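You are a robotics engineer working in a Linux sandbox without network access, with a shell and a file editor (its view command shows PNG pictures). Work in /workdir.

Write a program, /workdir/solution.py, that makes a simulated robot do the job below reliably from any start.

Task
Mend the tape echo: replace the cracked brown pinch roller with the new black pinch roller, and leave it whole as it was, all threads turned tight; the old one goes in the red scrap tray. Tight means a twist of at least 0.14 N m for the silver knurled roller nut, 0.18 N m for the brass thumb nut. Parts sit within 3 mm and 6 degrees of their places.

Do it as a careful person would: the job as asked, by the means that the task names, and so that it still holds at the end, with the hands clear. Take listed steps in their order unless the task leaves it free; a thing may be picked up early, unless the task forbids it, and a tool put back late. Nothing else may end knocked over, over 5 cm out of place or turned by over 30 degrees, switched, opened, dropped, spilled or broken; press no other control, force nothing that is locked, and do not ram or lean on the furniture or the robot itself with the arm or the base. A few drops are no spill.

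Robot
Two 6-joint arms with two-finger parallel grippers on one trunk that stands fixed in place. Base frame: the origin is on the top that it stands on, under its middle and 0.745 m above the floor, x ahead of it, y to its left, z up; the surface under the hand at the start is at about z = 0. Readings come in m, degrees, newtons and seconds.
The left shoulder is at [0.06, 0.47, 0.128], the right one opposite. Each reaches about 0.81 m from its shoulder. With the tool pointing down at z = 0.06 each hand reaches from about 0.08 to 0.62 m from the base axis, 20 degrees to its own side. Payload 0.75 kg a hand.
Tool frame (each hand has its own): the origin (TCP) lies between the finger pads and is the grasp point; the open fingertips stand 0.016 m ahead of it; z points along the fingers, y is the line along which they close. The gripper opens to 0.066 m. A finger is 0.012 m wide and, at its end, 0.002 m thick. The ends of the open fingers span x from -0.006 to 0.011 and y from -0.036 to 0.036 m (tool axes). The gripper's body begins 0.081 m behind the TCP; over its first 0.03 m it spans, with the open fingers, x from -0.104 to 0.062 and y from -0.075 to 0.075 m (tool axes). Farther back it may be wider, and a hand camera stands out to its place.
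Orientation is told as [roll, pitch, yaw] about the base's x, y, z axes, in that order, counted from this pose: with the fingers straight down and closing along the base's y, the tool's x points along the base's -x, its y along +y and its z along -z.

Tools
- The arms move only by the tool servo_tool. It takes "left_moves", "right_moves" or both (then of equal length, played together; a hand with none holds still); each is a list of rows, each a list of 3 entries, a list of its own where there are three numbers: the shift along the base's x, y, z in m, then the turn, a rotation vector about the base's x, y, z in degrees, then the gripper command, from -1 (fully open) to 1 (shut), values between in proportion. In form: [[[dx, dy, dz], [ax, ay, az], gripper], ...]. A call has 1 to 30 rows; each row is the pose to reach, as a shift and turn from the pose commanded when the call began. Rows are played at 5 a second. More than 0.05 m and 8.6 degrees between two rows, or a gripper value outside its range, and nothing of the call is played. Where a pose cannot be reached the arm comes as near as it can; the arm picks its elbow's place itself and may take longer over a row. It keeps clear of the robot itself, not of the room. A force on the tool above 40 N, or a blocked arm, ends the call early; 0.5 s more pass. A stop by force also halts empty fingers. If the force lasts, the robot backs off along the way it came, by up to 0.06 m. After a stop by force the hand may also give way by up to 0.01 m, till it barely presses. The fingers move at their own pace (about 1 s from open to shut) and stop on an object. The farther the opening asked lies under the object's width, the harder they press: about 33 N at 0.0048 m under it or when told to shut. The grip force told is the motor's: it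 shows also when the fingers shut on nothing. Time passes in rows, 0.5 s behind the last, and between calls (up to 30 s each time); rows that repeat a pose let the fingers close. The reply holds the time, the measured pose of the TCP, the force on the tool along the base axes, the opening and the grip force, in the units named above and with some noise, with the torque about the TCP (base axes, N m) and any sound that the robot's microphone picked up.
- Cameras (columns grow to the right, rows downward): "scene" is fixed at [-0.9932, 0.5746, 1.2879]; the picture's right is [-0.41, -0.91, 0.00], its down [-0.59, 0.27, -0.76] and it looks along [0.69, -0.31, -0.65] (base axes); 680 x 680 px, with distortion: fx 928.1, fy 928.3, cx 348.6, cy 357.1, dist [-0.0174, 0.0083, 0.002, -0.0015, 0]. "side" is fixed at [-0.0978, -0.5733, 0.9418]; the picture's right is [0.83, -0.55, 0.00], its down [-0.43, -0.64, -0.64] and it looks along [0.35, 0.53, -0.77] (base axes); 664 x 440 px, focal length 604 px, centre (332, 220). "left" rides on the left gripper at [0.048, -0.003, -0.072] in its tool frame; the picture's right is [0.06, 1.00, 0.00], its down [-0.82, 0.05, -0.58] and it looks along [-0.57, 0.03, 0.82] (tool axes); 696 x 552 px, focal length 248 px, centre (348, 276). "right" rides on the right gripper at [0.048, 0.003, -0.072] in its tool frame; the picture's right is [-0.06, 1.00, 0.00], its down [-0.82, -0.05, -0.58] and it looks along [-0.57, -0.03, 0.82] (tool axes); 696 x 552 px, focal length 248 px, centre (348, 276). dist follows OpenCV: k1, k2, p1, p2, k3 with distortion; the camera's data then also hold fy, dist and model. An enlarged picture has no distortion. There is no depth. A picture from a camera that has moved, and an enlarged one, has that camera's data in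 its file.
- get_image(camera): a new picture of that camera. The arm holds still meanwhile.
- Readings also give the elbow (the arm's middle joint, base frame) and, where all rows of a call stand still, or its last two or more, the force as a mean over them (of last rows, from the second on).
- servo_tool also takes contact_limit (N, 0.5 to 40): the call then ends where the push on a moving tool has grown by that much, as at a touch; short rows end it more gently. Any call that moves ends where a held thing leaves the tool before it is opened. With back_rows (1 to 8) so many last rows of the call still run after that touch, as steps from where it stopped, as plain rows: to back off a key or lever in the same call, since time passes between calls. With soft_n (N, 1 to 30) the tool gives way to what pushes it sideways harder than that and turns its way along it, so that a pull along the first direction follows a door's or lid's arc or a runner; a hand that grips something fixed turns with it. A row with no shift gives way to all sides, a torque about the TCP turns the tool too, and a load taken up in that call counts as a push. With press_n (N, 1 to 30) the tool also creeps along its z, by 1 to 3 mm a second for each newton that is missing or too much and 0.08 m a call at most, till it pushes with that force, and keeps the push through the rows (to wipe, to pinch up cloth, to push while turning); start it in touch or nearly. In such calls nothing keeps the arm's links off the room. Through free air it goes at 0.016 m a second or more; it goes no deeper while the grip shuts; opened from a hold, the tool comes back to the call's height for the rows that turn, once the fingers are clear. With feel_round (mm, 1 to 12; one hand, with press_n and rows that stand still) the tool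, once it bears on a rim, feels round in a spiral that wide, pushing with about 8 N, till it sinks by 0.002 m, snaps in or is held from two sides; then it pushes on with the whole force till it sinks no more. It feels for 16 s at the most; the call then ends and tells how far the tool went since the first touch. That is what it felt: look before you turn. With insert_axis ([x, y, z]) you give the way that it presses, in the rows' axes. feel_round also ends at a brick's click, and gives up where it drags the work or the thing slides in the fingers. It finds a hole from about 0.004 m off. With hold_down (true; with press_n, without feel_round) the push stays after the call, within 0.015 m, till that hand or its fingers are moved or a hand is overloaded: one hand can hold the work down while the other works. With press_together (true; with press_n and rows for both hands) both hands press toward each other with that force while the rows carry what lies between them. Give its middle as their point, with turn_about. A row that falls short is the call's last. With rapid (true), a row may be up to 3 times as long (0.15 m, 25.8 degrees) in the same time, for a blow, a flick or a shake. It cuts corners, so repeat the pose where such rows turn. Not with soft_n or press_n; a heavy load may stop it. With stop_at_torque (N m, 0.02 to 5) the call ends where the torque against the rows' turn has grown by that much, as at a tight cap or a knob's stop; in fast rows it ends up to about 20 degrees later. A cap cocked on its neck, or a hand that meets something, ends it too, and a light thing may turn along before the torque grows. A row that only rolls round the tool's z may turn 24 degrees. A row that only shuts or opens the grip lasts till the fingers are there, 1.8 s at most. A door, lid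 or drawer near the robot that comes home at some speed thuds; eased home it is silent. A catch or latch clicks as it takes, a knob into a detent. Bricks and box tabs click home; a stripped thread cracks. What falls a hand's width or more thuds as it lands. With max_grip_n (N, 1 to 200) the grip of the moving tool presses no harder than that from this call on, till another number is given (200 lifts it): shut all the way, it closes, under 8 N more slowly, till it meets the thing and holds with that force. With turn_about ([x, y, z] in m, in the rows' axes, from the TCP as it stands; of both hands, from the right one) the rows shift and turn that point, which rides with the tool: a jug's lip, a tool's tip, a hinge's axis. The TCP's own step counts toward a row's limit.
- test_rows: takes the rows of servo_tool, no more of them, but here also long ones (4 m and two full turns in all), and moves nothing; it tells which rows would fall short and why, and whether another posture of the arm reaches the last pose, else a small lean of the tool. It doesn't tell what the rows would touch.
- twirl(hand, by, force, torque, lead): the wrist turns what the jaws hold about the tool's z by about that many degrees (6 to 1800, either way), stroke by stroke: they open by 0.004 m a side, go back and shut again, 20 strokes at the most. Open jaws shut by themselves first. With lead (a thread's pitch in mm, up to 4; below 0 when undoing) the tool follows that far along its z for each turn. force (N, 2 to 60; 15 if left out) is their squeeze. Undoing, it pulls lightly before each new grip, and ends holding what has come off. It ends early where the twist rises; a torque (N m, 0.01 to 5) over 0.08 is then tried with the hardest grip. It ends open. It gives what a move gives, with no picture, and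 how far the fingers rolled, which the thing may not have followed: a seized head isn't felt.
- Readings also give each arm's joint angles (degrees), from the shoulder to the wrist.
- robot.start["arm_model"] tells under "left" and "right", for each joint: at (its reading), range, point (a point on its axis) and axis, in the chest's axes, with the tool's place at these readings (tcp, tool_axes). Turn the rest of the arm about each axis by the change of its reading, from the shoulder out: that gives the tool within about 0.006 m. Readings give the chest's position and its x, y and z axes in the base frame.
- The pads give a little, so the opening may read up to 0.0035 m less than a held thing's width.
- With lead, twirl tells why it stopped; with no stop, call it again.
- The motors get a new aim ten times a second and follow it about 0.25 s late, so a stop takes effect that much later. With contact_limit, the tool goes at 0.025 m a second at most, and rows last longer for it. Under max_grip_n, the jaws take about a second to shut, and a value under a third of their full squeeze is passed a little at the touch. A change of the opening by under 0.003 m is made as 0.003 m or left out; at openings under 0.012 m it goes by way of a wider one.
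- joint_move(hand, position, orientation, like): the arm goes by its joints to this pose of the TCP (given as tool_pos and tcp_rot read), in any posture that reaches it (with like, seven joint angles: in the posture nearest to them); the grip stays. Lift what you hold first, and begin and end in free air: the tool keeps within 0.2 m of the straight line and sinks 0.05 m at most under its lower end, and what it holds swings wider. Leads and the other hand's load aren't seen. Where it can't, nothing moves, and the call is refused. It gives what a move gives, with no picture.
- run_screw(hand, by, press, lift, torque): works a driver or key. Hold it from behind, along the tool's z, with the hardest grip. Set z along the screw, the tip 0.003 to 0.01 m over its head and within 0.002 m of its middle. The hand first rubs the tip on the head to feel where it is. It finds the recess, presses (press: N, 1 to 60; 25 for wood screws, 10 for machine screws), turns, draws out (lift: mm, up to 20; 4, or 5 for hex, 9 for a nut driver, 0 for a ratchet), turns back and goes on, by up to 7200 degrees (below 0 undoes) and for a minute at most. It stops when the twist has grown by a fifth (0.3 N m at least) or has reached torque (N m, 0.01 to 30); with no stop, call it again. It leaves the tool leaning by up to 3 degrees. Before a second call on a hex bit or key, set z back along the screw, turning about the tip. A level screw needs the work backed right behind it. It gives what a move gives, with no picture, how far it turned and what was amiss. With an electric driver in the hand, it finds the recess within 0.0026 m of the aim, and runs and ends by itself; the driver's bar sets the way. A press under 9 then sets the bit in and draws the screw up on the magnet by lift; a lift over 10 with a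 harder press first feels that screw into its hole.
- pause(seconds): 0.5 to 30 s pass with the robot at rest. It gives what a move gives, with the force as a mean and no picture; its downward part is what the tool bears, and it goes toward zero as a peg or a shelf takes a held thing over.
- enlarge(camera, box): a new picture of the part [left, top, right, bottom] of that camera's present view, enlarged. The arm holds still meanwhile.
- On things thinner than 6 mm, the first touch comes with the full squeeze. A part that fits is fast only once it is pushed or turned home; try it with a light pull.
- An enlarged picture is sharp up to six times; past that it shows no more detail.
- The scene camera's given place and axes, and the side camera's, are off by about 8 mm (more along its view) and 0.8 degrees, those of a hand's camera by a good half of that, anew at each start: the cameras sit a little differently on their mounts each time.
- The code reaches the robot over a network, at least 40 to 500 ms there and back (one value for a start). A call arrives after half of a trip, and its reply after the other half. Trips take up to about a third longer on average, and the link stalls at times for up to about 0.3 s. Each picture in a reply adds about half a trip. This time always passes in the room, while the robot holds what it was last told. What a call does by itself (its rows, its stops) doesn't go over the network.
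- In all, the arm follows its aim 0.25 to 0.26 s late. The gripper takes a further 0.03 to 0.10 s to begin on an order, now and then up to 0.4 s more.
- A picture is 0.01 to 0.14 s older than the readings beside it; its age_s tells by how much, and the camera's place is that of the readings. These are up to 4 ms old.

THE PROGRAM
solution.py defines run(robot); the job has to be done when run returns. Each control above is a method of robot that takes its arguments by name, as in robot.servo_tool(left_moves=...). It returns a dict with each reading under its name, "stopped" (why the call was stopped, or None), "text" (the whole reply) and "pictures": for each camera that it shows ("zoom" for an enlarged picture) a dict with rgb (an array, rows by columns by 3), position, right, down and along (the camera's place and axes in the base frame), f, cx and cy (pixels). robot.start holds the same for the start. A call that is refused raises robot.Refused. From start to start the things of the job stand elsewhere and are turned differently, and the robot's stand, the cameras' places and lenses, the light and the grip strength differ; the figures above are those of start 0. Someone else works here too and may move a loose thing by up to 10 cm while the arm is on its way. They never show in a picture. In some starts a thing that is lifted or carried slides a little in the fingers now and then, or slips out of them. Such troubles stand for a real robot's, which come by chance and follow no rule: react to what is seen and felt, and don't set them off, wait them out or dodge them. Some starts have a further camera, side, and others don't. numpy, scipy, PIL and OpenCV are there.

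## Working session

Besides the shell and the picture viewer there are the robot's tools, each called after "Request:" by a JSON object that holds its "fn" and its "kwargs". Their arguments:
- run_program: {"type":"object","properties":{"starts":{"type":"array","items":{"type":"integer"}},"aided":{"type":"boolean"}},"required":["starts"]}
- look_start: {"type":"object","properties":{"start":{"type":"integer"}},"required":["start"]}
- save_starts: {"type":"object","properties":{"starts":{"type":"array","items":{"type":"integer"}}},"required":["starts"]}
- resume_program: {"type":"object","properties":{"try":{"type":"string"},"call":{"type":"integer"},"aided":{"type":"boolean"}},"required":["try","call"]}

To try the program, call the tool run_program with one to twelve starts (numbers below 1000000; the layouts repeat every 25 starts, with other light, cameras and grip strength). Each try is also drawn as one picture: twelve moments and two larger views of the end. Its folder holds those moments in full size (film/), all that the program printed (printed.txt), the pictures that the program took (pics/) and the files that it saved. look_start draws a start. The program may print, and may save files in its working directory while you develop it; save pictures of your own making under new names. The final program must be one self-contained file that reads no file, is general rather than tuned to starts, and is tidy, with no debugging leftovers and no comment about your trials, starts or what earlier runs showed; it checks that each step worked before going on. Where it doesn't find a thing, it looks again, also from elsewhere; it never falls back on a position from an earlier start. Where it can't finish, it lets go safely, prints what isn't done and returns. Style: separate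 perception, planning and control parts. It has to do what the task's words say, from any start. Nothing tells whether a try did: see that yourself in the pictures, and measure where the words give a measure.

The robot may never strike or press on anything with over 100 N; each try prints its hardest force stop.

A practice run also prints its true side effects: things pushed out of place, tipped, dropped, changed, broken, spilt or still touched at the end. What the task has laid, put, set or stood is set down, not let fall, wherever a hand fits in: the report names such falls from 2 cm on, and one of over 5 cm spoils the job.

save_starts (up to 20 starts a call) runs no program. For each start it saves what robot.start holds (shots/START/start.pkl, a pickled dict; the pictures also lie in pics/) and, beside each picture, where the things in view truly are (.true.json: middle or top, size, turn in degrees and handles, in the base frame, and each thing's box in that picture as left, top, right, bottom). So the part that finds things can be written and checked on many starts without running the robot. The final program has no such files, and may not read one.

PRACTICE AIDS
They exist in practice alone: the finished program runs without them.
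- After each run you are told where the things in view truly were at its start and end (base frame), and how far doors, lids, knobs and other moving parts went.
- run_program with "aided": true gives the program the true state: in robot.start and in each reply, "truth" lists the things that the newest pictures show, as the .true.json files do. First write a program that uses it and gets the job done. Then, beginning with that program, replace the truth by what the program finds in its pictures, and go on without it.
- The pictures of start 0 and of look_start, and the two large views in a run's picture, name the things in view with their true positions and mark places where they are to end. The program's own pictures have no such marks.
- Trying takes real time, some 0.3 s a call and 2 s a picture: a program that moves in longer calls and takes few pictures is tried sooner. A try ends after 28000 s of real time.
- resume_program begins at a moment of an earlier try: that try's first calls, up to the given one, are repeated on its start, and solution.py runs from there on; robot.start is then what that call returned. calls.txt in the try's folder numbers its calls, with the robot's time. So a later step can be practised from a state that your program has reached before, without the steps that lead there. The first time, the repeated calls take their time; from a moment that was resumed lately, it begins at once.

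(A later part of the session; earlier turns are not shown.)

Request:
{"fn": "resume_program", "kwargs": {"try": "027_start10", "call": 462}}

```text
start 10: the program ran to its end; ended at 837 s after 1 calls; force stops 1, the hardest at 100 N; side effects: none; picture: runs/028_start10/film.png
truly, at the start (base frame, m): tape echo deck middle [0.324, -0.22, 0.069], turned -110.0 degrees; new black pinch roller middle [0.243, -0.5, 0.015], turned 119.0 degrees; green deck lid middle [0.347, -0.229, 0.109], turned -110.0 degrees; brass thumb nut middle [0.373, -0.157, 0.13], turned -110.0 degrees; brass thumb nut middle [0.321, -0.3, 0.131], turned -110.0 degrees; echo scrap top [0.23, 0.077, 0.004], turned -105.0 degrees; yellow tour t-shirt middle [0.356, 0.436, 0.031], its own corners (two of the hem, then the upper outer ends) [[0.368, 0.404, 0.009], [0.375, 0.43, 0.001], [0.443, 0.494, 0.001], [0.257, 0.409, 0.002]], the middle of its top edge [0.34, 0.48, 0.002], 21% lying open; spare part board middle [0.245, -0.449, 0.009], turned -75.0 degrees; tape echo leaflet middle [0.571, -0.393, 0.133], turned -89.0 degrees
truly, at the end (base frame, m): tape echo deck middle [0.325, -0.22, 0.069], turned -110.0 degrees; new black pinch roller middle [0.339, -0.251, 0.081], turned -155.0 degrees; white spacer collar middle [0.339, -0.251, 0.098], turned -112.0 degrees; green deck lid middle [0.147, -0.148, 0.039], turned -111.0 degrees; silver knurled roller nut middle [0.36, -0.311, 0.076], turned 122.0 degrees; black head cover middle [0.382, -0.479, 0.023], turned -111.0 degrees; brass thumb nut middle [0.248, -0.254, 0.076], turned 116.0 degrees; brass thumb nut middle [0.23, -0.303, 0.076], turned 168.0 degrees; cracked brown pinch roller middle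 [0.23, 0.078, 0.011], turned -120.0 degrees; echo scrap top [0.232, 0.076, 0.004], turned -105.0 degrees; spare part board middle [0.245, -0.449, 0.009], turned -75.0 degrees; tape echo leaflet middle [0.571, -0.393, 0.133], turned -89.0 degrees; yellow tour t-shirt middle [0.356, 0.436, 0.031], its own corners (two of the hem, then the upper outer ends) [[0.368, 0.404, 0.009], [0.375, 0.43, 0.001], [0.443, 0.494, 0.001], [0.257, 0.409, 0.002]], the middle of its top edge [0.34, 0.48, 0.002], 21% lying open; red scrap tray middle [0.232, 0.076, 0.015], turned -105.0 degrees
start 835.8 [0.3424, -0.2538, 0.1048] [-3.1, -1.6, 6.1] None 0.0203 21.4 None
open 836.5 [0.3419, -0.2539, 0.1074] [-1.4, -1.4, 0.3] [-109.32, -71.47, 163.96] 0.0207 23.0 stopped in row 1 (right hand): the force on the tool passed its limit at 100 N (the readings are from after the stop); the commanded pose is now the measured one
```

```bash
cd /workdir && wc -l src/* && cat build.sh && cat solution.py && cat src/f_hand.py
```

```text
   96 src/a_head.py
  175 src/b_edges.py
  329 src/c_models.py
  113 src/d_find.py
   87 src/dev.py
  167 src/e_plan.py
  387 src/f_hand.py
  455 src/g_work.py
  169 src/h_job.py
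    4 src/res.py
   23 src/x1.py
   15 src/x2.py
 2020 total
#!/bin/bash
cd /workdir/src; cat a_head.py b_edges.py c_models.py d_find.py e_plan.py f_hand.py g_work.py h_job.py "$@" > ../solution.py
def show(tag, r):
    print(tag, r['clock'], r['right_tool_pos'], r['right_ft_force'], r.get('right_mean force'), r['right_gripper_width'], r['right_grasp_force'], r['stopped'])
def run(robot):
    show('start', robot.start)
    show('open', robot.servo_tool(right_moves=[[[0, 0, 0], [0, 0, 0], -0.039393939393939315]]))

# ======================================================================
# Control: one arm, its true pose and its motions
# ======================================================================

ROW_TURN = np.radians(6)
ROLL_RANGE = np.radians(170)


class Setback(Exception):
    """Something went wrong that a new attempt may mend."""


class Kinematics:
    """The arm's six turning joints, from the model that the robot tells.

    The left arm mirrors the right one; its angles are counted so that both turn the same way.
    """

    JOINTS = [0, 1, 3, 4, 5, 6]

    def __init__(self, start, side):
        model = start["arm_model"][side]
        chest = pose(start["chest position"], np.array(start["chest axes"]).T)
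        self.senses = np.array([-1, 1, 1, -1, 1, -1]) if side == "left" else np.ones(6)
        axes = np.array(model["axis"])[self.JOINTS] @ chest[:3, :3].T * self.senses[:, None]
        self.axes = axes / np.linalg.norm(axes, axis=1)[:, None]
        self.points = carry(chest, np.array(model["point"])[self.JOINTS])
        self.rest = self.angles(model["at"])
        self.limits = np.sort([self.angles(ends) for ends in np.transpose(model["range"])], axis=0).T
        self.limits[5] = -np.inf, np.inf
        self.tool = chest @ pose(model["tcp"], Rotation.from_matrix(np.array(model["tool_axes"]).T).as_matrix())
        self.shoulder = self.points[1]

    def angles(self, readings):
        return np.radians(readings)[self.JOINTS] * self.senses

    def forward(self, joints):
        """The tool's pose and the Jacobian."""
        chain, points, axes = np.eye(4), [], []
        for point, axis, rotation in zip(self.points, self.axes, turn(self.axes * (joints - self.rest)[:, None])):
            points.append(carry(chain, point))
            axes.append(chain[:3, :3] @ axis)
            chain = chain @ pose(point - rotation @ point, rotation)
        tool = chain @ self.tool
        return tool, np.hstack([np.cross(axes, tool[:3, 3] - np.array(points)), axes]).T

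    def inverse(self, goal, joints):
        """The joint angles near the given ones that come closest to a pose."""
        for _ in range(40):
            tool, jacobian = self.forward(joints)
            step = np.linalg.solve(jacobian.T @ jacobian + 1e-5 * np.eye(6), jacobian.T @ twist(goal, tool))
            joints = np.clip(joints + step / max(1, abs(step).max() / 0.4), *self.limits.T)
            if abs(step).max() < 1e-5:
                break
        return joints


class Friction:
    """Learns, joint by joint, the command's lead at which the joint is at ease (its sag) and the play around that.

    Both grow with the lever by which the arm's weight bears on the joint.
    """

    SAG = np.radians([0, -1.13, -0.37, 0, 0, 0])
    PLAY = np.radians([0.17, 1.01, 0.44, 0.12, 0.19, 0.18])
    LEVER = np.array([0, 0.4, 0.28, 0, 0, 0])
    GROWTH = np.radians([(0, 0), (-3.35, 1.65), (-2, 1), (0, 0), (0, 0), (0, 0)])

    def __init__(self, arm):
        self.arm = arm
        self.state = np.stack([self.SAG, self.PLAY], 1)
        self.covariance = np.array([np.diag([(0.4 * play) ** 2, (0.25 * play) ** 2]) for play in self.PLAY])

    def _at(self, joints):
        return self.state + self.GROWTH * (abs(self.arm.forward(joints)[1][2]) - self.LEVER)[:, None]

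    def lead(self, joints, push=0.0):
        sag, play = self._at(joints).T
        return sag + push * np.clip(play, 0.3 * self.PLAY, 2.5 * self.PLAY)

    def forget(self, share):
        self.covariance[:, 0, 0] += (share * self.PLAY) ** 2

    def learn(self, joints, push, lead):
        """Takes in the leads at which the joints that were pushed one way came to rest."""
        expected = self._at(joints)
        for j in np.flatnonzero(push):
            covariance, sense = self.covariance[j], np.array([1.0, push[j]])
            covariance += np.diag([(0.06 * self.PLAY[j]) ** 2, (0.03 * self.PLAY[j]) ** 2])
            gain = covariance @ sense / (sense @ covariance @ sense + (0.15 * self.PLAY[j]) ** 2)
            self.state[j] += gain * (lead[j] - sense @ expected[j])
            covariance -= np.outer(gain, sense @ covariance)


class Hand:
    """One arm. Its poses are true ones in the deck's frame: the readings corrected by what its camera saw."""

    def __init__(self, robot, side):
        self.robot, self.side = robot, side
        self.arm = Kinematics(robot.start, side)
        self.friction = Friction(self.arm)
        self.offsets = np.zeros(6)      # true joint angles less their readings
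        self.frame = np.eye(4)          # takes the robot's base frame to the deck's
        self.command = -1.0
        self.load, self.held = None, np.eye(4)
        self._take(robot.start)
        self.aim, self.adrift = self.read, True
        self.told_mount = inv(self.read) @ Picture(robot.start["pictures"][side]).told
        self.mount = self.told_mount

    # ---- readings

    def _take(self, reply):
        self.reply = reply
        rotation = Rotation.from_euler("xyz", self._reading("tcp_rot"), degrees=True).as_matrix()
        self.read = pose(self._reading("tool_pos"), rotation @ FINGERS_DOWN)
        self.joints = self.arm.inverse(self.read, self.arm.angles(self._reading("joint angles")))
        return reply

    def _reading(self, name):
        return self.reply[f"{self.side}_{name}"]

    @property
    def opening(self):
        return self._reading("gripper_width")

    @property
    def unloaded(self):
        return norm(self.force) < 6

    @property
    def force(self):
        """The force on the tool along the deck's axes."""
        return self.frame[:3, :3] @ self._reading("ft_force")

    @property
    def torque(self):
        """The twist that the hand exerts in the sense that turns a nut on."""
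        return -np.dot(self._reading("moment"), self.read[:3, 2])

    @property
    def modelled(self):
        """The pose in the base frame that the readings and the joints' offsets give."""
        return self.arm.forward(self.joints + self.offsets)[0]

    @property
    def pose(self):
        return self.frame @ self.modelled

    @property
    def position(self):
        return self.pose[:3, 3]

    @property
    def shoulder(self):
        return carry(self.frame, self.arm.shoulder)

    @property
    def lead(self):
        """How far each joint's command lies ahead of the joint."""
        return self.arm.inverse(self.aim, self.joints) - self.joints

    # ---- reach

    def _joints_for(self, goal, near):
        return self.arm.inverse(inv(self.frame) @ goal, near + self.offsets) - self.offsets

    def bearing(self, place):
        return np.arctan2(*(place[:2] - self.shoulder[:2])[::-1])

    def roll_at(self, goal):
        """About the angle of the wrist's last joint at a pose."""
        return wrap(self.bearing(goal[:3, 3]) - yaw_of(goal))

    @property
    def span(self):
        """The wider of the fingers' opening and the opening that they are about to take."""
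        return max(self.opening, (1 - self.command) / 2 * FULL_OPENING)

    def reaches(self, goal, opening=None):
        """Whether the arm can take a pose, within its joints' ranges and clear of the robot's body."""
        bearing = wrap(self.bearing(goal[:3, 3]) - yaw_of(self.frame))
        joints = self._joints_for(goal, np.array([bearing, 0, 1.4, 0, 1.5, self.roll_at(goal)]))
        miss = twist(goal, self.frame @ self.arm.forward(joints + self.offsets)[0])
        inside = (joints > self.arm.limits[:, 0] + 0.03) & (joints < self.arm.limits[:, 1] - 0.03)
        gripper = carry(self.arm.forward(joints + self.friction.lead(joints))[0], gripper_points(opening or self.span))
        return (norm(miss[:3]) < 0.001 and norm(miss[3:]) < 0.01 and inside.all() and joints[2] > np.radians(17)
                and abs(wrap(joints[5])) <= ROLL_RANGE and clearance(gripper, ROBOT_BODY) > 0)

    def eased(self, goal):
        """A pose in free air, with the fingers swung outward as far as the arm's reach demands."""
        bearing = self.bearing(goal[:3, 3])
        for angle in np.radians(np.arange(0, 46, 3)):
            leaning = twisted(goal, np.r_[0, 0, 0, angle * np.sin(bearing), -angle * np.cos(bearing), 0])
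            if self.reaches(leaning):
                return leaning
        return goal

    @property
    def focus(self):
        """The point in the tool's frame that has to be right: the fingertips, or the mouth of the load."""
        return carry(self.held, self.load.mouth) if self.load else np.array([0, 0, FINGERTIP])

    def error(self, goal):
        """The twist to a goal, its shift taken at the focus."""
        return twist(goal @ pose(self.focus), self.pose @ pose(self.focus))

    def miss(self, goal):
        """The distance to a goal, with height and turns counting for less than sideways shifts."""
        lever = self.load.half.max() if self.load else 0.03
        return norm(self.error(goal) * [1, 1, 0.3, 0.005, 0.005, lever])

    # ---- pictures

    def look(self, masked=True):
        picture = Picture(self.robot.get_image(camera=self.side)["pictures"][self.side])
        picture.camera = self.pose @ self.mount
        return self._masked(picture) if masked else picture

    def enlarge(self, picture, point, times):
        """An enlarged picture of what the newest picture shows around a point."""
        size = np.array(picture.clear.shape[::-1])
        corner = np.clip(picture.project(point) - size / times / 2, 0, size - size / times)
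        box = [int(edge) for edge in np.r_[corner, corner + size / times]]
        close = Picture(self.robot.enlarge(camera=self.side, box=box)["pictures"]["zoom"])
        close.camera = picture.camera @ inv(picture.told) @ close.told
        return self._masked(close)

    def _masked(self, picture):
        for hull in finger_hulls(self.opening):
            picture.cover(carry(self.pose, hull))
        return picture

    # ---- motions

    def play(self, steps, may_stop=False, **options):
        """Plays rows, given as twists from the commanded pose, and keeps track of that pose."""
        rows = [[step[:3].tolist(), np.degrees(step[3:]).tolist(), self.command] for step in steps]
        stop = self._take(self.robot.servo_tool(**{f"{self.side}_moves": rows}, **options))["stopped"]
        if stop or "press_n" in options:
            self.aim, self.adrift = self.read, True
        else:
            self.aim = twisted(self.aim, steps[-1])
        if self.load and self.opening < self.load.width - 0.005:
            lost = self.unload()
            lost.forget()
            raise Setback(f"the {lost.name} slipped out of the fingers")
        if stop and not may_stop:
            raise Setback(stop)
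        return stop

    def anchor(self):
        """Makes the commanded pose known again, by commanding one outright. For free air only."""
        easy = self.arm.forward(self.joints + self.friction.lead(self.joints))[0]
        angles = np.round(Rotation.from_matrix(easy[:3, :3] @ FINGERS_DOWN).as_euler("xyz", degrees=True), 1)
        position = np.round(easy[:3, 3], 4)
        self._take(self.robot.joint_move(hand=self.side, position=position.tolist(), orientation=angles.tolist(),
                                         like=self._reading("joint angles")))
        self.aim = pose(position, Rotation.from_euler("xyz", angles, degrees=True).as_matrix() @ FINGERS_DOWN)
        self.adrift = False

    def move(self, *goals, speed=0.035, learn=True):
        """Goes along straight legs, by so many metres a row, leading each joint through its friction."""
        path, here = [self.joints], self.pose
        for goal in goals:
            if len(path) > 1:
                path.append(path[-1])
            path += self._leg(here, goal, path[-1], speed)
            here = goal
        self._follow(path, learn)

    def _leg(self, start, goal, joints, speed):
        """The joint angles along a straight leg, with the wrist rolling the way that its range allows."""
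        leg, marks = twist(goal, start), [joints]
        count = int(np.ceil(max(norm(leg[:3]) / speed, norm(leg[3:]) / ROW_TURN, 1e-6)))
        for k in range(1, count + 1):
            marks.append(self._joints_for(twisted(start, leg * k / count), marks[-1]))
        marks = np.array(marks)
        detour = np.clip(wrap(marks[-1, 5]), -ROLL_RANGE, ROLL_RANGE) - marks[-1, 5]
        marks[:, 5] += np.linspace(0, detour, count + 1)
        rows = max(count, int(np.ceil((2 * np.pi - norm(leg[3:])) / ROW_TURN))) if abs(detour) > np.pi else count
        at = np.linspace(0, count, rows + 1)[1:]
        return list(np.stack([np.interp(at, np.arange(count + 1), joint) for joint in marks.T], 1))

    def _follow(self, path, learn):
        steps = np.diff(path, axis=0)
        pushes = np.sign(steps) * (abs(steps) > np.radians(0.03))
        aims = [joints + self.friction.lead(joints, push) for joints, push in zip(path[1:], pushes)]
        peak = aims[-1]
        aims += [peak, peak, path[-1] + self.friction.lead(path[-1])]
        while aims:
            steps, here = [], self.aim
            for aim in (self.arm.forward(joints)[0] for joints in aims[:26]):
                gap = twist(aim, here)
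                count = int(np.ceil(max(norm(gap[:3]) / 0.049, norm(gap[3:]) / np.radians(8.4), 1e-6)))
                steps += [twist(twisted(here, gap * k / count), self.aim) for k in range(1, count + 1)]
                here = aim
                aims.pop(0)
                if len(steps) >= 26:
                    break
            self.play(steps)
        self.friction.forget(min(0.3, 0.5 * abs(path[-1] - path[0]).max()))
        if learn and self.unloaded and (abs(path[-1] - self.joints) < self.friction.PLAY + 0.005).all():
            self.friction.learn(self.joints, pushes[-1], peak - self.joints)

    def nudge(self, goal, slack=0.0, learn=True, relax=True):
        """Takes a small step to a goal: up or down by the shoulder, sideways by the wrist with its little friction."""
        error = (self.error(goal).reshape(2, 3) @ self.frame[:3, :3]).ravel()
        tool, jacobian = self.arm.forward(self.joints + self.offsets)
        jacobian[:3] += np.cross(jacobian[3:].T, tool[:3, :3] @ self.focus).T
        rows, used = ([0, 1, 2, 5], [1, 3, 4, 5]) if abs(error[2]) > slack else ([0, 1, 5], [3, 4, 5])
        step = np.zeros(6)
        step[used] = 0.9 * np.linalg.lstsq(jacobian[np.ix_(rows, used)], error[rows], rcond=0.05)[0]
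        push = np.sign(step) * (abs(step) > np.radians([0, 0.03, 0, 0.04, 0.04, 0.15]))
        before, kept = self.joints, self.joints + self.lead
        peak, easy = [np.where(push, before + step + self.friction.lead(before, way), kept) for way in (push, 0)]
        self.play([twist(self.arm.forward(aim)[0], self.aim) for aim in (peak, peak, peak, easy if relax else peak)])
        if learn and self.unloaded:
            stuck = (self.joints - before) * push < np.minimum(0.2 * abs(step), np.radians(0.04))
            self.friction.learn(before, push, peak - self.joints + stuck * push * np.radians(0.15))

    def settle(self, goal, tolerance=0.0004, tries=5):
        """Brings the tool to a goal that is near."""
        for _ in range(tries):
            error = self.error(goal)
            if norm(error[:3]) > 0.004 or norm(error[3:5]) > np.radians(1.3):
                self.move(goal, speed=0.012)
            elif self.miss(goal) > tolerance:
                self.nudge(goal, 2 * tolerance)
            else:
                break

    def advance(self, shift, step=0.005, overshoot=0.0):
        """Goes by a shift in steps so short that the soft arm presses only lightly on what it meets.

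        Gives the distance that was left when it was held up.
        """
        start, length = self.pose, norm(shift)
        way, done, stalls = np.asarray(shift) / length, 0.0, 0
        while done < length - 0.0007 and stalls < (2 if length - done > 0.0015 else 1):
            wanted = min(done + step, length + overshoot) + 0.002 * stalls
            goal = twisted(start, np.r_[way * wanted, 0, 0, 0])
            if length < 0.008 and overshoot < 0.003:
                self.nudge(goal, learn=False)
            else:
                self.move(goal, speed=0.004, learn=False)
            before, done = done, (self.position - start[:3, 3]) @ way
            share = (done - before) / (wanted - before)
            if share < 0.5 and self.force @ way < -10:
                break
            stalls = stalls + 1 if share < 0.25 else 0
        return length - done

    def bear_down(self, depth):
        """Leans on what is under the hand, so that it follows that far down if it gives way."""
        self.nudge(raised(self.pose, -depth), learn=False, relax=False)

    def press(self, force):
        """Pushes along the fingers for a moment."""
        self.play([np.zeros(6)] * 15, may_stop=True, press_n=force)

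    def roll(self, to, rate=23.5, wait=0, lift=0.0, **options):
        """Turns the wrist's last joint, and nothing else, to an angle in degrees."""
        by = np.radians(to) - self.joints[5] - self.lead[5]
        count = max(1, int(np.ceil(abs(by) / np.radians(rate))))
        steps = [np.r_[0, 0, lift, self.aim[:3, 2] * by] * k / count for k in range(1, count + 1)]
        return self.play([np.zeros(6)] * wait + steps, **options)

    # ---- the fingers

    def open_to(self, opening):
        """Sets the opening that the fingers take with the next motion."""
        self.command = float(np.clip(1 - 2 * opening / FULL_OPENING, -1, 1))

    def grip(self, opening, force=None):
        self.open_to(opening)
        self.play([np.zeros(6)], **({"max_grip_n": force} if force else {}))

    def take_up(self, part):
        self.load, self.held = part, inv(self.pose) @ part.pose
        part.forget()

    def unload(self):
        part, self.load = self.load, None
        part.pose = self.pose @ self.held
        return part
```

```bash
cd /workdir && cat src/g_work.py
```

```text
# ======================================================================
# Control: what one hand can do, checking by sight and by feel
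# ======================================================================

# Places in the base frame from which a hand surveys its side of the table, and where it rests.
LOOKOUTS = {"right": ((0.24, -0.17), (0.36, -0.40), (0.30, -0.58), (0.35, -0.17), (0.16, -0.20), (0.26, -0.04),
                      (0.44, -0.45), (0.40, -0.66)),
            "left": ((0.28, 0.22), (0.30, 0.08), (0.38, 0.30), (0.20, 0.14), (0.32, 0.45), (0.42, 0.16))}
RESTS = {"right": (0.30, -0.45, 0.30), "left": (0.28, 0.42, 0.30)}
LOOKOUT_HEIGHT, LOOKOUT_PITCH = 0.29, 0.25

# Places over the deck, and rolls of the wrist, at which the right arm's joints are gauged.
GAUGING_VIEWS = (((-0.01, -0.05, 0.22), 50), ((-0.02, 0.01, 0.20), 150),
                 ((0.0, -0.07, 0.19), -50), ((-0.01, -0.02, 0.19), -150))

# How far aside from where its pins are seen a part is tried on them, one after the other.
PROBES = np.vstack([np.zeros((2, 3)), ring((0, 0, 0), 0.0013, 6)[[0, 3, 1, 4, 2, 5], :3],
                    ring((0, 0, 0), 0.0025, 10)[:, :3]])

# A box that is seen so near its own pose can only be sitting on its pins.
SEATED = np.array([0.004, 0.004, 0.0015, 0.05, 0.05, 0.05])

STROKE = 165.0             # the wrist rolls between plus and minus so many degrees
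TWIST_MARGIN = 0.09        # N m for the friction and the noise in the wrist's reading


class Worker:
    """A hand and its camera at work on the bench."""

    def __init__(self, robot, side, bench):
        self.hand, self.bench = Hand(robot, side), bench
        self.shunned = []      # tool poses at which taking a part has failed
        self.sure = False      # whether the newest picture fixed the hand at the deck
        self.astray = False    # whether the deck has to be searched for anew

    # ---- moving about

    def travel(self, goal):
        """Goes up, over and down to a pose in free air."""
        hand = self.hand
        height = passing_height(hand, goal, self.bench)
        if hand.position[2] < height - 0.002:
            hand.move(hand.eased(at_height(hand.pose, height)), speed=0.012 if hand.load else 0.025)
        if hand.adrift:
            hand.anchor()
        over = [hand.eased(at_height(goal, height))] if goal[2, 3] < height else []
        hand.move(*over, goal, speed=0.028 if hand.load else 0.035)
        if hand.miss(goal) > 0.015:
            hand.adrift = True
            raise Setback("the arm fell short")

    def lookout(self, place):
        return self.hand.eased(self.hand.frame @ down_pose((*place, LOOKOUT_HEIGHT), 0, LOOKOUT_PITCH))

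    def views_of(self, point, height):
        views = [plan_view(self.hand, np.array(point, float), height, side) for side in (0, 1.6, -1.6)]
        return [view for view in views if view is not None]

    def resting_pose(self):
        return self.hand.frame @ down_pose(RESTS[self.hand.side], 0)

    def rest(self):
        self.travel(self.resting_pose())

    def back_off(self):
        """Gets clear of whatever the hand was at, keeping hold of a load."""
        if self.hand.load:
            self.hand.move(self.hand.eased(raised(self.hand.pose, 0.02)), speed=0.012)
        else:
            self.let_go()

    # ---- seeing

    def find_mount(self, view):
        """Finds how the camera sits on the hand, from where it sees the open fingers."""
        hand = self.hand
        hand.anchor()
        hand.move(view)
        fit = Fit(hand.look(masked=False), finger_edges, inv(hand.told_mount),
                  [0.005, 0.004, 0.006, 0.006, 0.006, 0.006], hand.told_mount[:3, 3]).search(COARSE[1:]).refine()
        if fit.share < 0.7:
            raise Setback("the fingers are not in sight")
        hand.mount = inv(fit.pose)

    def _adopt(self, fit):
        """Takes the hand's pose from a fit of the deck."""
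        fit.picture.camera = inv(fit.pose)
        self.hand.frame = fit.picture.camera @ inv(self.hand.modelled @ self.hand.mount)

    def see_deck(self, picture):
        for spread, blurs, share in (([0.002] * 3 + [0.012] * 3, FINE, 0.62), ([0.01] * 3 + [0.05] * 3, COARSE, 0.75)):
            fit = fit_in(picture, self.bench.deck_model, np.eye(4), spread, self.hand.position, blurs)
            if fit.share > share and fit.matched > 25 and fit.doubt < 0.0028:
                self._adopt(fit)
                return True
        return False

    def search_deck(self, views):
        hand = self.hand
        for view in views:
            hand.move(hand.eased(at_height(hand.pose, max(hand.position[2], 0.26))), view)
            picture = hand.look()
            fit = find_deck(picture, self.bench, carry(hand.frame, grid((0.08, 0.55), (-0.5, 0.3), 0.012)))
            if fit:
                self._adopt(fit)
                self.astray = False
                return
        raise Setback("the tape echo is not in sight")

    def insist_on_deck(self):
        if not self.sure:
            self.astray = True
            raise Setback("the tape echo is not where it was")

    def calibrate(self, views):
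        """Finds the joints' offsets from how the deck looks from here and from some more views."""
        hand, sightings, mount = self.hand, [], self.hand.mount
        deck = inv(hand.frame)

        def misses(x):
            level = flat_pose((deck[0, 3] + x[6], deck[1, 3] + x[7], 0), yaw_of(deck) + x[8])
            off = [twist(hand.arm.forward(joints + x[:6])[0], level @ camera @ inv(pose((*x[9:], 0)) @ mount))
                   for joints, camera in sightings]
            return np.r_[(off / np.repeat([0.001, 0.008], 3)).ravel(),
                         x / [0.02, 0.015, 0.02, 0.05, 0.05, 0.04, 0.04, 0.04, 0.1, 0.001, 0.0005]]

        for view in [None] + views:
            if view is not None:
                hand.move(hand.eased(view))
            picture = hand.look()
            if self.see_deck(picture):
                sightings.append((hand.joints, picture.camera))
                found = least_squares(misses, np.zeros(11), loss="soft_l1").x
                hand.offsets, hand.mount = found[:6], pose((*found[9:], 0)) @ mount
                hand.frame = picture.camera @ inv(hand.modelled @ hand.mount)
        if len(sightings) < 2:
            raise Setback("the tape echo could not be measured")

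    def see_load(self, picture):
        """Measures how the load sits in the fingers.

        One picture tells its depth only roughly, so that is taken as known unless it has shifted.
        """
        hand, part = self.hand, self.hand.load
        guess = hand.pose @ hand.held
        fit = fit_part(picture, part, guess, 0.002, 0.0001, 0.03, share=0.5)
        if not fit or abs(guess[:3, :3] @ fit.state[:3] @ hand.pose[:3, 0]) > 0.0012:
            fit = (fit_part(picture, part, guess, 0.002, 0.002, 0.05)
                   or fit_part(picture, part, guess, 0.006, 0.005, 0.25, COARSE[2:]))
        if fit:
            hand.held = inv(hand.pose) @ fit.place
        if isinstance(part, Disc) and self.holds_square:
            top = carry(hand.held, (0, 0, part.height))
            hand.held = pose(top, FINGERS_DOWN) @ pose((0, 0, -part.height))
        picture.cover(carry(hand.pose @ hand.held, part.hull()))

    @property
    def holds_square(self):
        return lean_of(self.hand.held) < np.radians(5)

    def observe(self):
        """Takes a picture and corrects by it the load's place in the fingers and the hand's place at the deck."""
        picture = self.hand.look()
        if self.hand.load:
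            self.see_load(picture)
        self.sure = DECK_BODY.gaps(self.hand.position)[0] < 0.06 and self.see_deck(picture)
        return picture

    def _note(self, part, place):
        """Notes a part's pose, evened out where it plainly lies flat or on its pin."""
        if isinstance(part, Tray):
            standing = at_height(levelled(place), 0)
            self.hand.frame, place = standing @ inv(place) @ self.hand.frame, standing
        elif isinstance(part, Box) and (abs(twist(place, part.home)) < SEATED).all():
            place = part.home
        elif lean_of(place) < np.radians(7 if isinstance(part, Disc) else 2):
            place = levelled(place @ pose((0, 0, part.height))) @ pose((0, 0, -part.height))
            support = self.bench.support(place[None, :3, 3], part)[0]
            if norm((place - part.home)[:2, 3]) < 0.003:
                support = part.home[2, 3]
            if support > 0 and abs(place[2, 3] - support) < (0.003 if isinstance(part, Disc) else 0.0012):
                place = at_height(place, support)
        part.pose = place

    def see(self, part):
        """Looks whether a part is about where it is thought to be, and notes where it is."""
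        picture = self.observe()
        if part.on_pins:
            self.insist_on_deck()
        fit = (fit_part(picture, part, part.pose, 0.003, 0.001 if self.sure else 0.004, 0.05)
               or fit_part(picture, part, part.pose, 0.012, 0.005, 0.2, COARSE[2:]))
        if fit:
            self._note(part, fit.place)
        else:
            part.forget()
        return bool(fit)

    def spot(self, part, picture, around):
        """Searches the newest picture for a part, checking each likely place in an enlarged picture."""
        for guess in likely_poses(picture, part, self.bench, around, 0.3):
            times = min(6, 42 * norm(guess[:3, 3] - picture.camera[:3, 3]) / picture.f / part.extent.max())
            close = self.hand.enlarge(picture, guess[:3, 3], times) if times > 1.3 else picture
            fit = fit_part(close, part, guess, 0.006, 0.006, 0.2, COARSE, share=0.68)
            if fit and (isinstance(part, Box) or abs(fit.place - guess)[2, 3] < 0.012):
                self._note(part, fit.place)
                return True
        return False

    def survey(self, part, count):
        """Maps the bare table from the first lookouts, and finds a part on it."""
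        for place in LOOKOUTS[self.hand.side][:count]:
            self.travel(self.lookout(place))
            picture = self.hand.look()
            self.bench.table.add(picture)
            if part.pose is None:
                self.spot(part, picture, self.hand.position)

    def search(self, part):
        """Looks for a part from above where it last was, and then from all over this side of the table."""
        views = [self.lookout(place) for place in LOOKOUTS[self.hand.side]]
        if part.last_pose is not None:
            last = part.last_pose[:3, 3]
            views = self.views_of(last * [1, 1, 0], 0.3) + sorted(views, key=lambda view: norm(view[:3, 3] - last))
        for view in views:
            self.travel(view)
            if self.spot(part, self.observe(), view[:3, 3]):
                return True
        return False

    # ---- taking and leaving

    def can_take(self, part):
        return plan_grip(self.hand, part, part.pose, self.bench) is not None

    def reach_for(self, part, roll=0.0):
        """Brings the open fingers around a part."""
        hand = self.hand
        hand.open_to(part.width + SPARE)
        for _ in range(4):
            expected = part.pose
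            plan = plan_grip(hand, part, expected, self.bench, self.shunned, roll)
            if not plan:
                raise Setback(f"the {hand.side} hand has no way to take the {part.name}")
            grip = inv(expected) @ plan[0]
            self.travel(hand.eased(backed(plan[0], 0.05)))
            self._confirm(part)
            near = norm(twist(part.pose, expected) * np.repeat([1, 0.06], 3)) < 0.012
            if near and best_tool(hand, [(part.pose @ grip, 0)], part, part.pose, self.bench):
                break
        else:
            raise Setback(f"the {part.name} is hard to get at")
        hand.settle(backed(part.pose @ grip, part.grip_depth + 0.006), 0.001)
        self._confirm(part)
        goal = part.pose @ grip
        hand.settle(backed(goal, part.grip_depth + 0.005), 0.0007)
        self.shunned.append(goal)
        if hand.advance(goal[:3, 3] - hand.position, 0.008) > 0.004:
            raise Setback(f"the fingers met something at the {part.name}")
        hand.settle(goal, 0.0006, 3)

    def _confirm(self, part):
        if not self.see(part):
            raise Setback(f"the {part.name} is not where it was")

    def close_on(self, part, force):
        self.hand.grip(0, force)
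        if abs(self.hand.opening - part.width) > 0.003:
            raise Setback(f"the fingers did not close on the {part.name}")
        self.shunned.clear()

    def take(self, part):
        if isinstance(part, Nut) and part.on_pins:
            self.unscrew(part)
        else:
            self.reach_for(part)
            self.close_on(part, part.SQUEEZE)
            self.hand.take_up(part)

    def _tool_over(self, place, height, roll):
        """The pose of the tool that holds the load so high above a pose."""
        plan = plan_put(self.hand, place, self.bench, roll)
        if not plan:
            raise Setback(f"the {self.hand.side} hand has no way to put the {self.hand.load.name} there")
        return raised(plan[0], height)

    def line_up(self, place, hover, tolerance, roll=0.0):
        """Brings the load to just above a pose, and corrects that by sight."""
        hand = self.hand
        self.travel(hand.eased(self._tool_over(place, hover + 0.005, roll)))
        for last in (False, False, False, False, True):
            self.observe()
            goal = place @ inv(hand.held)
            if isinstance(hand.load, Disc):
                goal = place @ flat_pose((0, 0, 0), yaw_of(hand.pose) - yaw_of(goal)) @ inv(hand.held)
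            goal = raised(goal, hover)
            if last or hand.miss(goal) < 1.5 * tolerance:
                break
            hand.settle(goal, tolerance)

    def lower_to(self, height, step=0.005):
        """Lowers the load till it is at a height or is held up; gives how far above that height it is."""
        above = (self.hand.pose @ self.hand.held)[2, 3] - height
        return self.hand.advance((0, 0, -above), step, 0.001) if above > 0 else above

    def let_go(self):
        """Leaves the load, if there is one, and draws the fingers back."""
        hand = self.hand
        if hand.load:
            hand.unload()
        if hand.command > 0.99:
            hand.grip(hand.opening + SPARE)
        hand.move(hand.eased(backed(hand.pose, 0.05)), speed=0.015)

    def put(self, place):
        """Sets the load down on a level surface and looks that it stays there."""
        part = self.hand.load
        self.line_up(place, 0.012, 0.0015)
        if self.lower_to(place[2, 3] - (0.0005 if self.sure else 0.008), 0.004) > 0.018:
            raise Setback(f"something is in the way of the {part.name}")
        self.let_go()
        self.see(part)

    def lay_aside(self):
        place = plan_rest(self.hand, self.hand.load, self.bench)
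        if place is None:
            raise Setback(f"there is no room to lay the {self.hand.load.name} aside")
        self.put(place)

    def probes(self, roll=0.0):
        """Lowers the load at its pins again and again, each time a little elsewhere; yields when it sinks in."""
        part = self.hand.load
        for aside in PROBES:
            self.line_up(pose(aside) @ part.home, part.perch - part.home[2, 3] + 0.0025, 0.0003, roll)
            self.insist_on_deck()
            if isinstance(part, Nut) and not self.holds_square:
                raise Setback(f"the {part.name} has tipped in the fingers")
            if self.lower_to(part.perch - 0.005, 0.003) < 0.0032:
                yield
        raise Setback(f"the {part.name} does not go on")

    def slip_on(self, height):
        """Lowers the load onto its pins till it is at a height."""
        for _ in self.probes():
            if self.lower_to(height, 0.007) < 0.002:
                return

    def install(self, part):
        """Puts a part in its own place, makes it fast and looks that it sits there."""
        if isinstance(part, Nut):
            if self.hand.load:
                self.start_thread(part)
            else:
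                self.reach_for(part)
            self.screw_down(part)
        elif part is self.bench.cover:
            self.slip_on(part.home[2, 3] + 0.0025)
            self.hand.press(28)
        else:
            self.slip_on(part.home[2, 3])
        self.let_go()
        if not (self.see(part) and part.at_home):
            raise Setback(f"the {part.name} is not in its place")

    # ---- threads

    def sight_pin(self, nut, roll):
        """Looks past the held nut at its pin, from nearly where it will be lowered, and notes where that stands."""
        self.travel(self.hand.eased(self._tool_over(nut.home, 0.024, roll) @ pose((-0.02, 0, 0))))
        tip = find_pin(self.observe(), nut)
        if self.sure and tip is not None:
            nut.home = at_height(pose(tip), nut.home[2, 3])

    def regrip(self, nut, to):
        """Opens the fingers, rolls the wrist back and centres the hand on a nut again."""
        hand = self.hand
        hand.open_to(nut.width + 0.009)
        hand.roll(to, wait=1)
        self.observe()
        hand.settle(down_pose(nut.position + [0, 0, GRIP_HEIGHT], yaw_of(hand.pose)), 0.0007, 3)

    def stroke(self, to, **options):
        """Rolls the wrist to an angle, following the thread; gives the turns made and whether the twist rose."""
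        hand = self.hand
        before = hand.joints[5]
        stop = hand.roll(to, lift=Nut.PITCH * (before - np.radians(to)) / (2 * np.pi), **options)
        return abs(hand.joints[5] - before) / (2 * np.pi), bool(stop)

    def comes_away(self, pull=0.004):
        """Pulls lightly at what the fingers grip, and goes back if it is fast."""
        hand, gripping = self.hand, self.hand.pose
        for _ in range(2):
            hand.nudge(raised(hand.pose, pull), learn=False)
            if hand.position[2] > gripping[2, 3] + 0.003:
                return True
        hand.move(gripping, learn=False)
        return False

    def unscrew(self, nut):
        """Turns a nut off its thread, and ends holding it."""
        hand = self.hand
        self.reach_for(nut, np.radians(STROKE - 15))
        turns = nut.turns
        for _ in range(14):
            self.close_on(nut, 30 if turns < 1 else 20)
            turns += self.stroke(-STROKE)[0]
            nut.pose = nut.undone_by(turns)
            held = inv(hand.pose) @ nut.pose
            spare = turns - nut.TURNS - 0.4
            if spare > 0 and self.comes_away(min(0.004 + 0.0015 * spare, 0.009)):
                nut.pose = hand.pose @ held
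                hand.take_up(nut)
                return
            self.regrip(nut, STROKE)
        raise Setback(f"the {nut.name} does not come off")

    def start_thread(self, nut):
        """Sets the held nut on its pin and turns it till it stays there."""
        hand, roll = self.hand, np.radians(15 - STROKE)
        self.sight_pin(nut, roll)
        for _ in self.probes(roll):
            hand.bear_down(0.004)
            made, _ = self.stroke(STROKE, may_stop=True, stop_at_torque=0.1)
            if not self.comes_away():
                hand.unload().pose = nut.undone_by(nut.TURNS - made)
                return

    def screw_down(self, nut):
        """Runs a nut down its thread and turns it tight; takes it off again if it binds."""
        turns = nut.turns
        for _ in range(12):
            nut.pose = nut.undone_by(turns)
            self.regrip(nut, -STROKE)
            self.close_on(nut, 20)
            if turns > nut.TURNS - 2:
                self.hand.bear_down(0.003)
            made, stiff = self.stroke(STROKE, rate=23.5 if turns > 2 else 12, may_stop=True, stop_at_torque=0.1)
            turns -= made
            if stiff and turns < 2.4 and self.tighten(nut):
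                nut.pose = nut.home
                return
        self.let_go()
        self.unscrew(nut)
        raise Setback(f"the {nut.name} does not get tight")

    def tighten(self, nut):
        """Turns on in small steps till the wrist reads the twist asked, and its own friction on top."""
        hand, wanted, twists = self.hand, nut.tight + TWIST_MARGIN, [0.0] * 3
        hand.grip(0, 33)
        while len(twists) < 30 and np.degrees(hand.joints[5]) < STROKE + 3:
            hand.roll(np.degrees(hand.joints[5] + hand.lead[5]) + (1.2 if twists[-1] < wanted + 0.04 else 0))
            twists.append(hand.torque)
            if np.mean(twists[-3:]) >= wanted:
                return True
        return False
```

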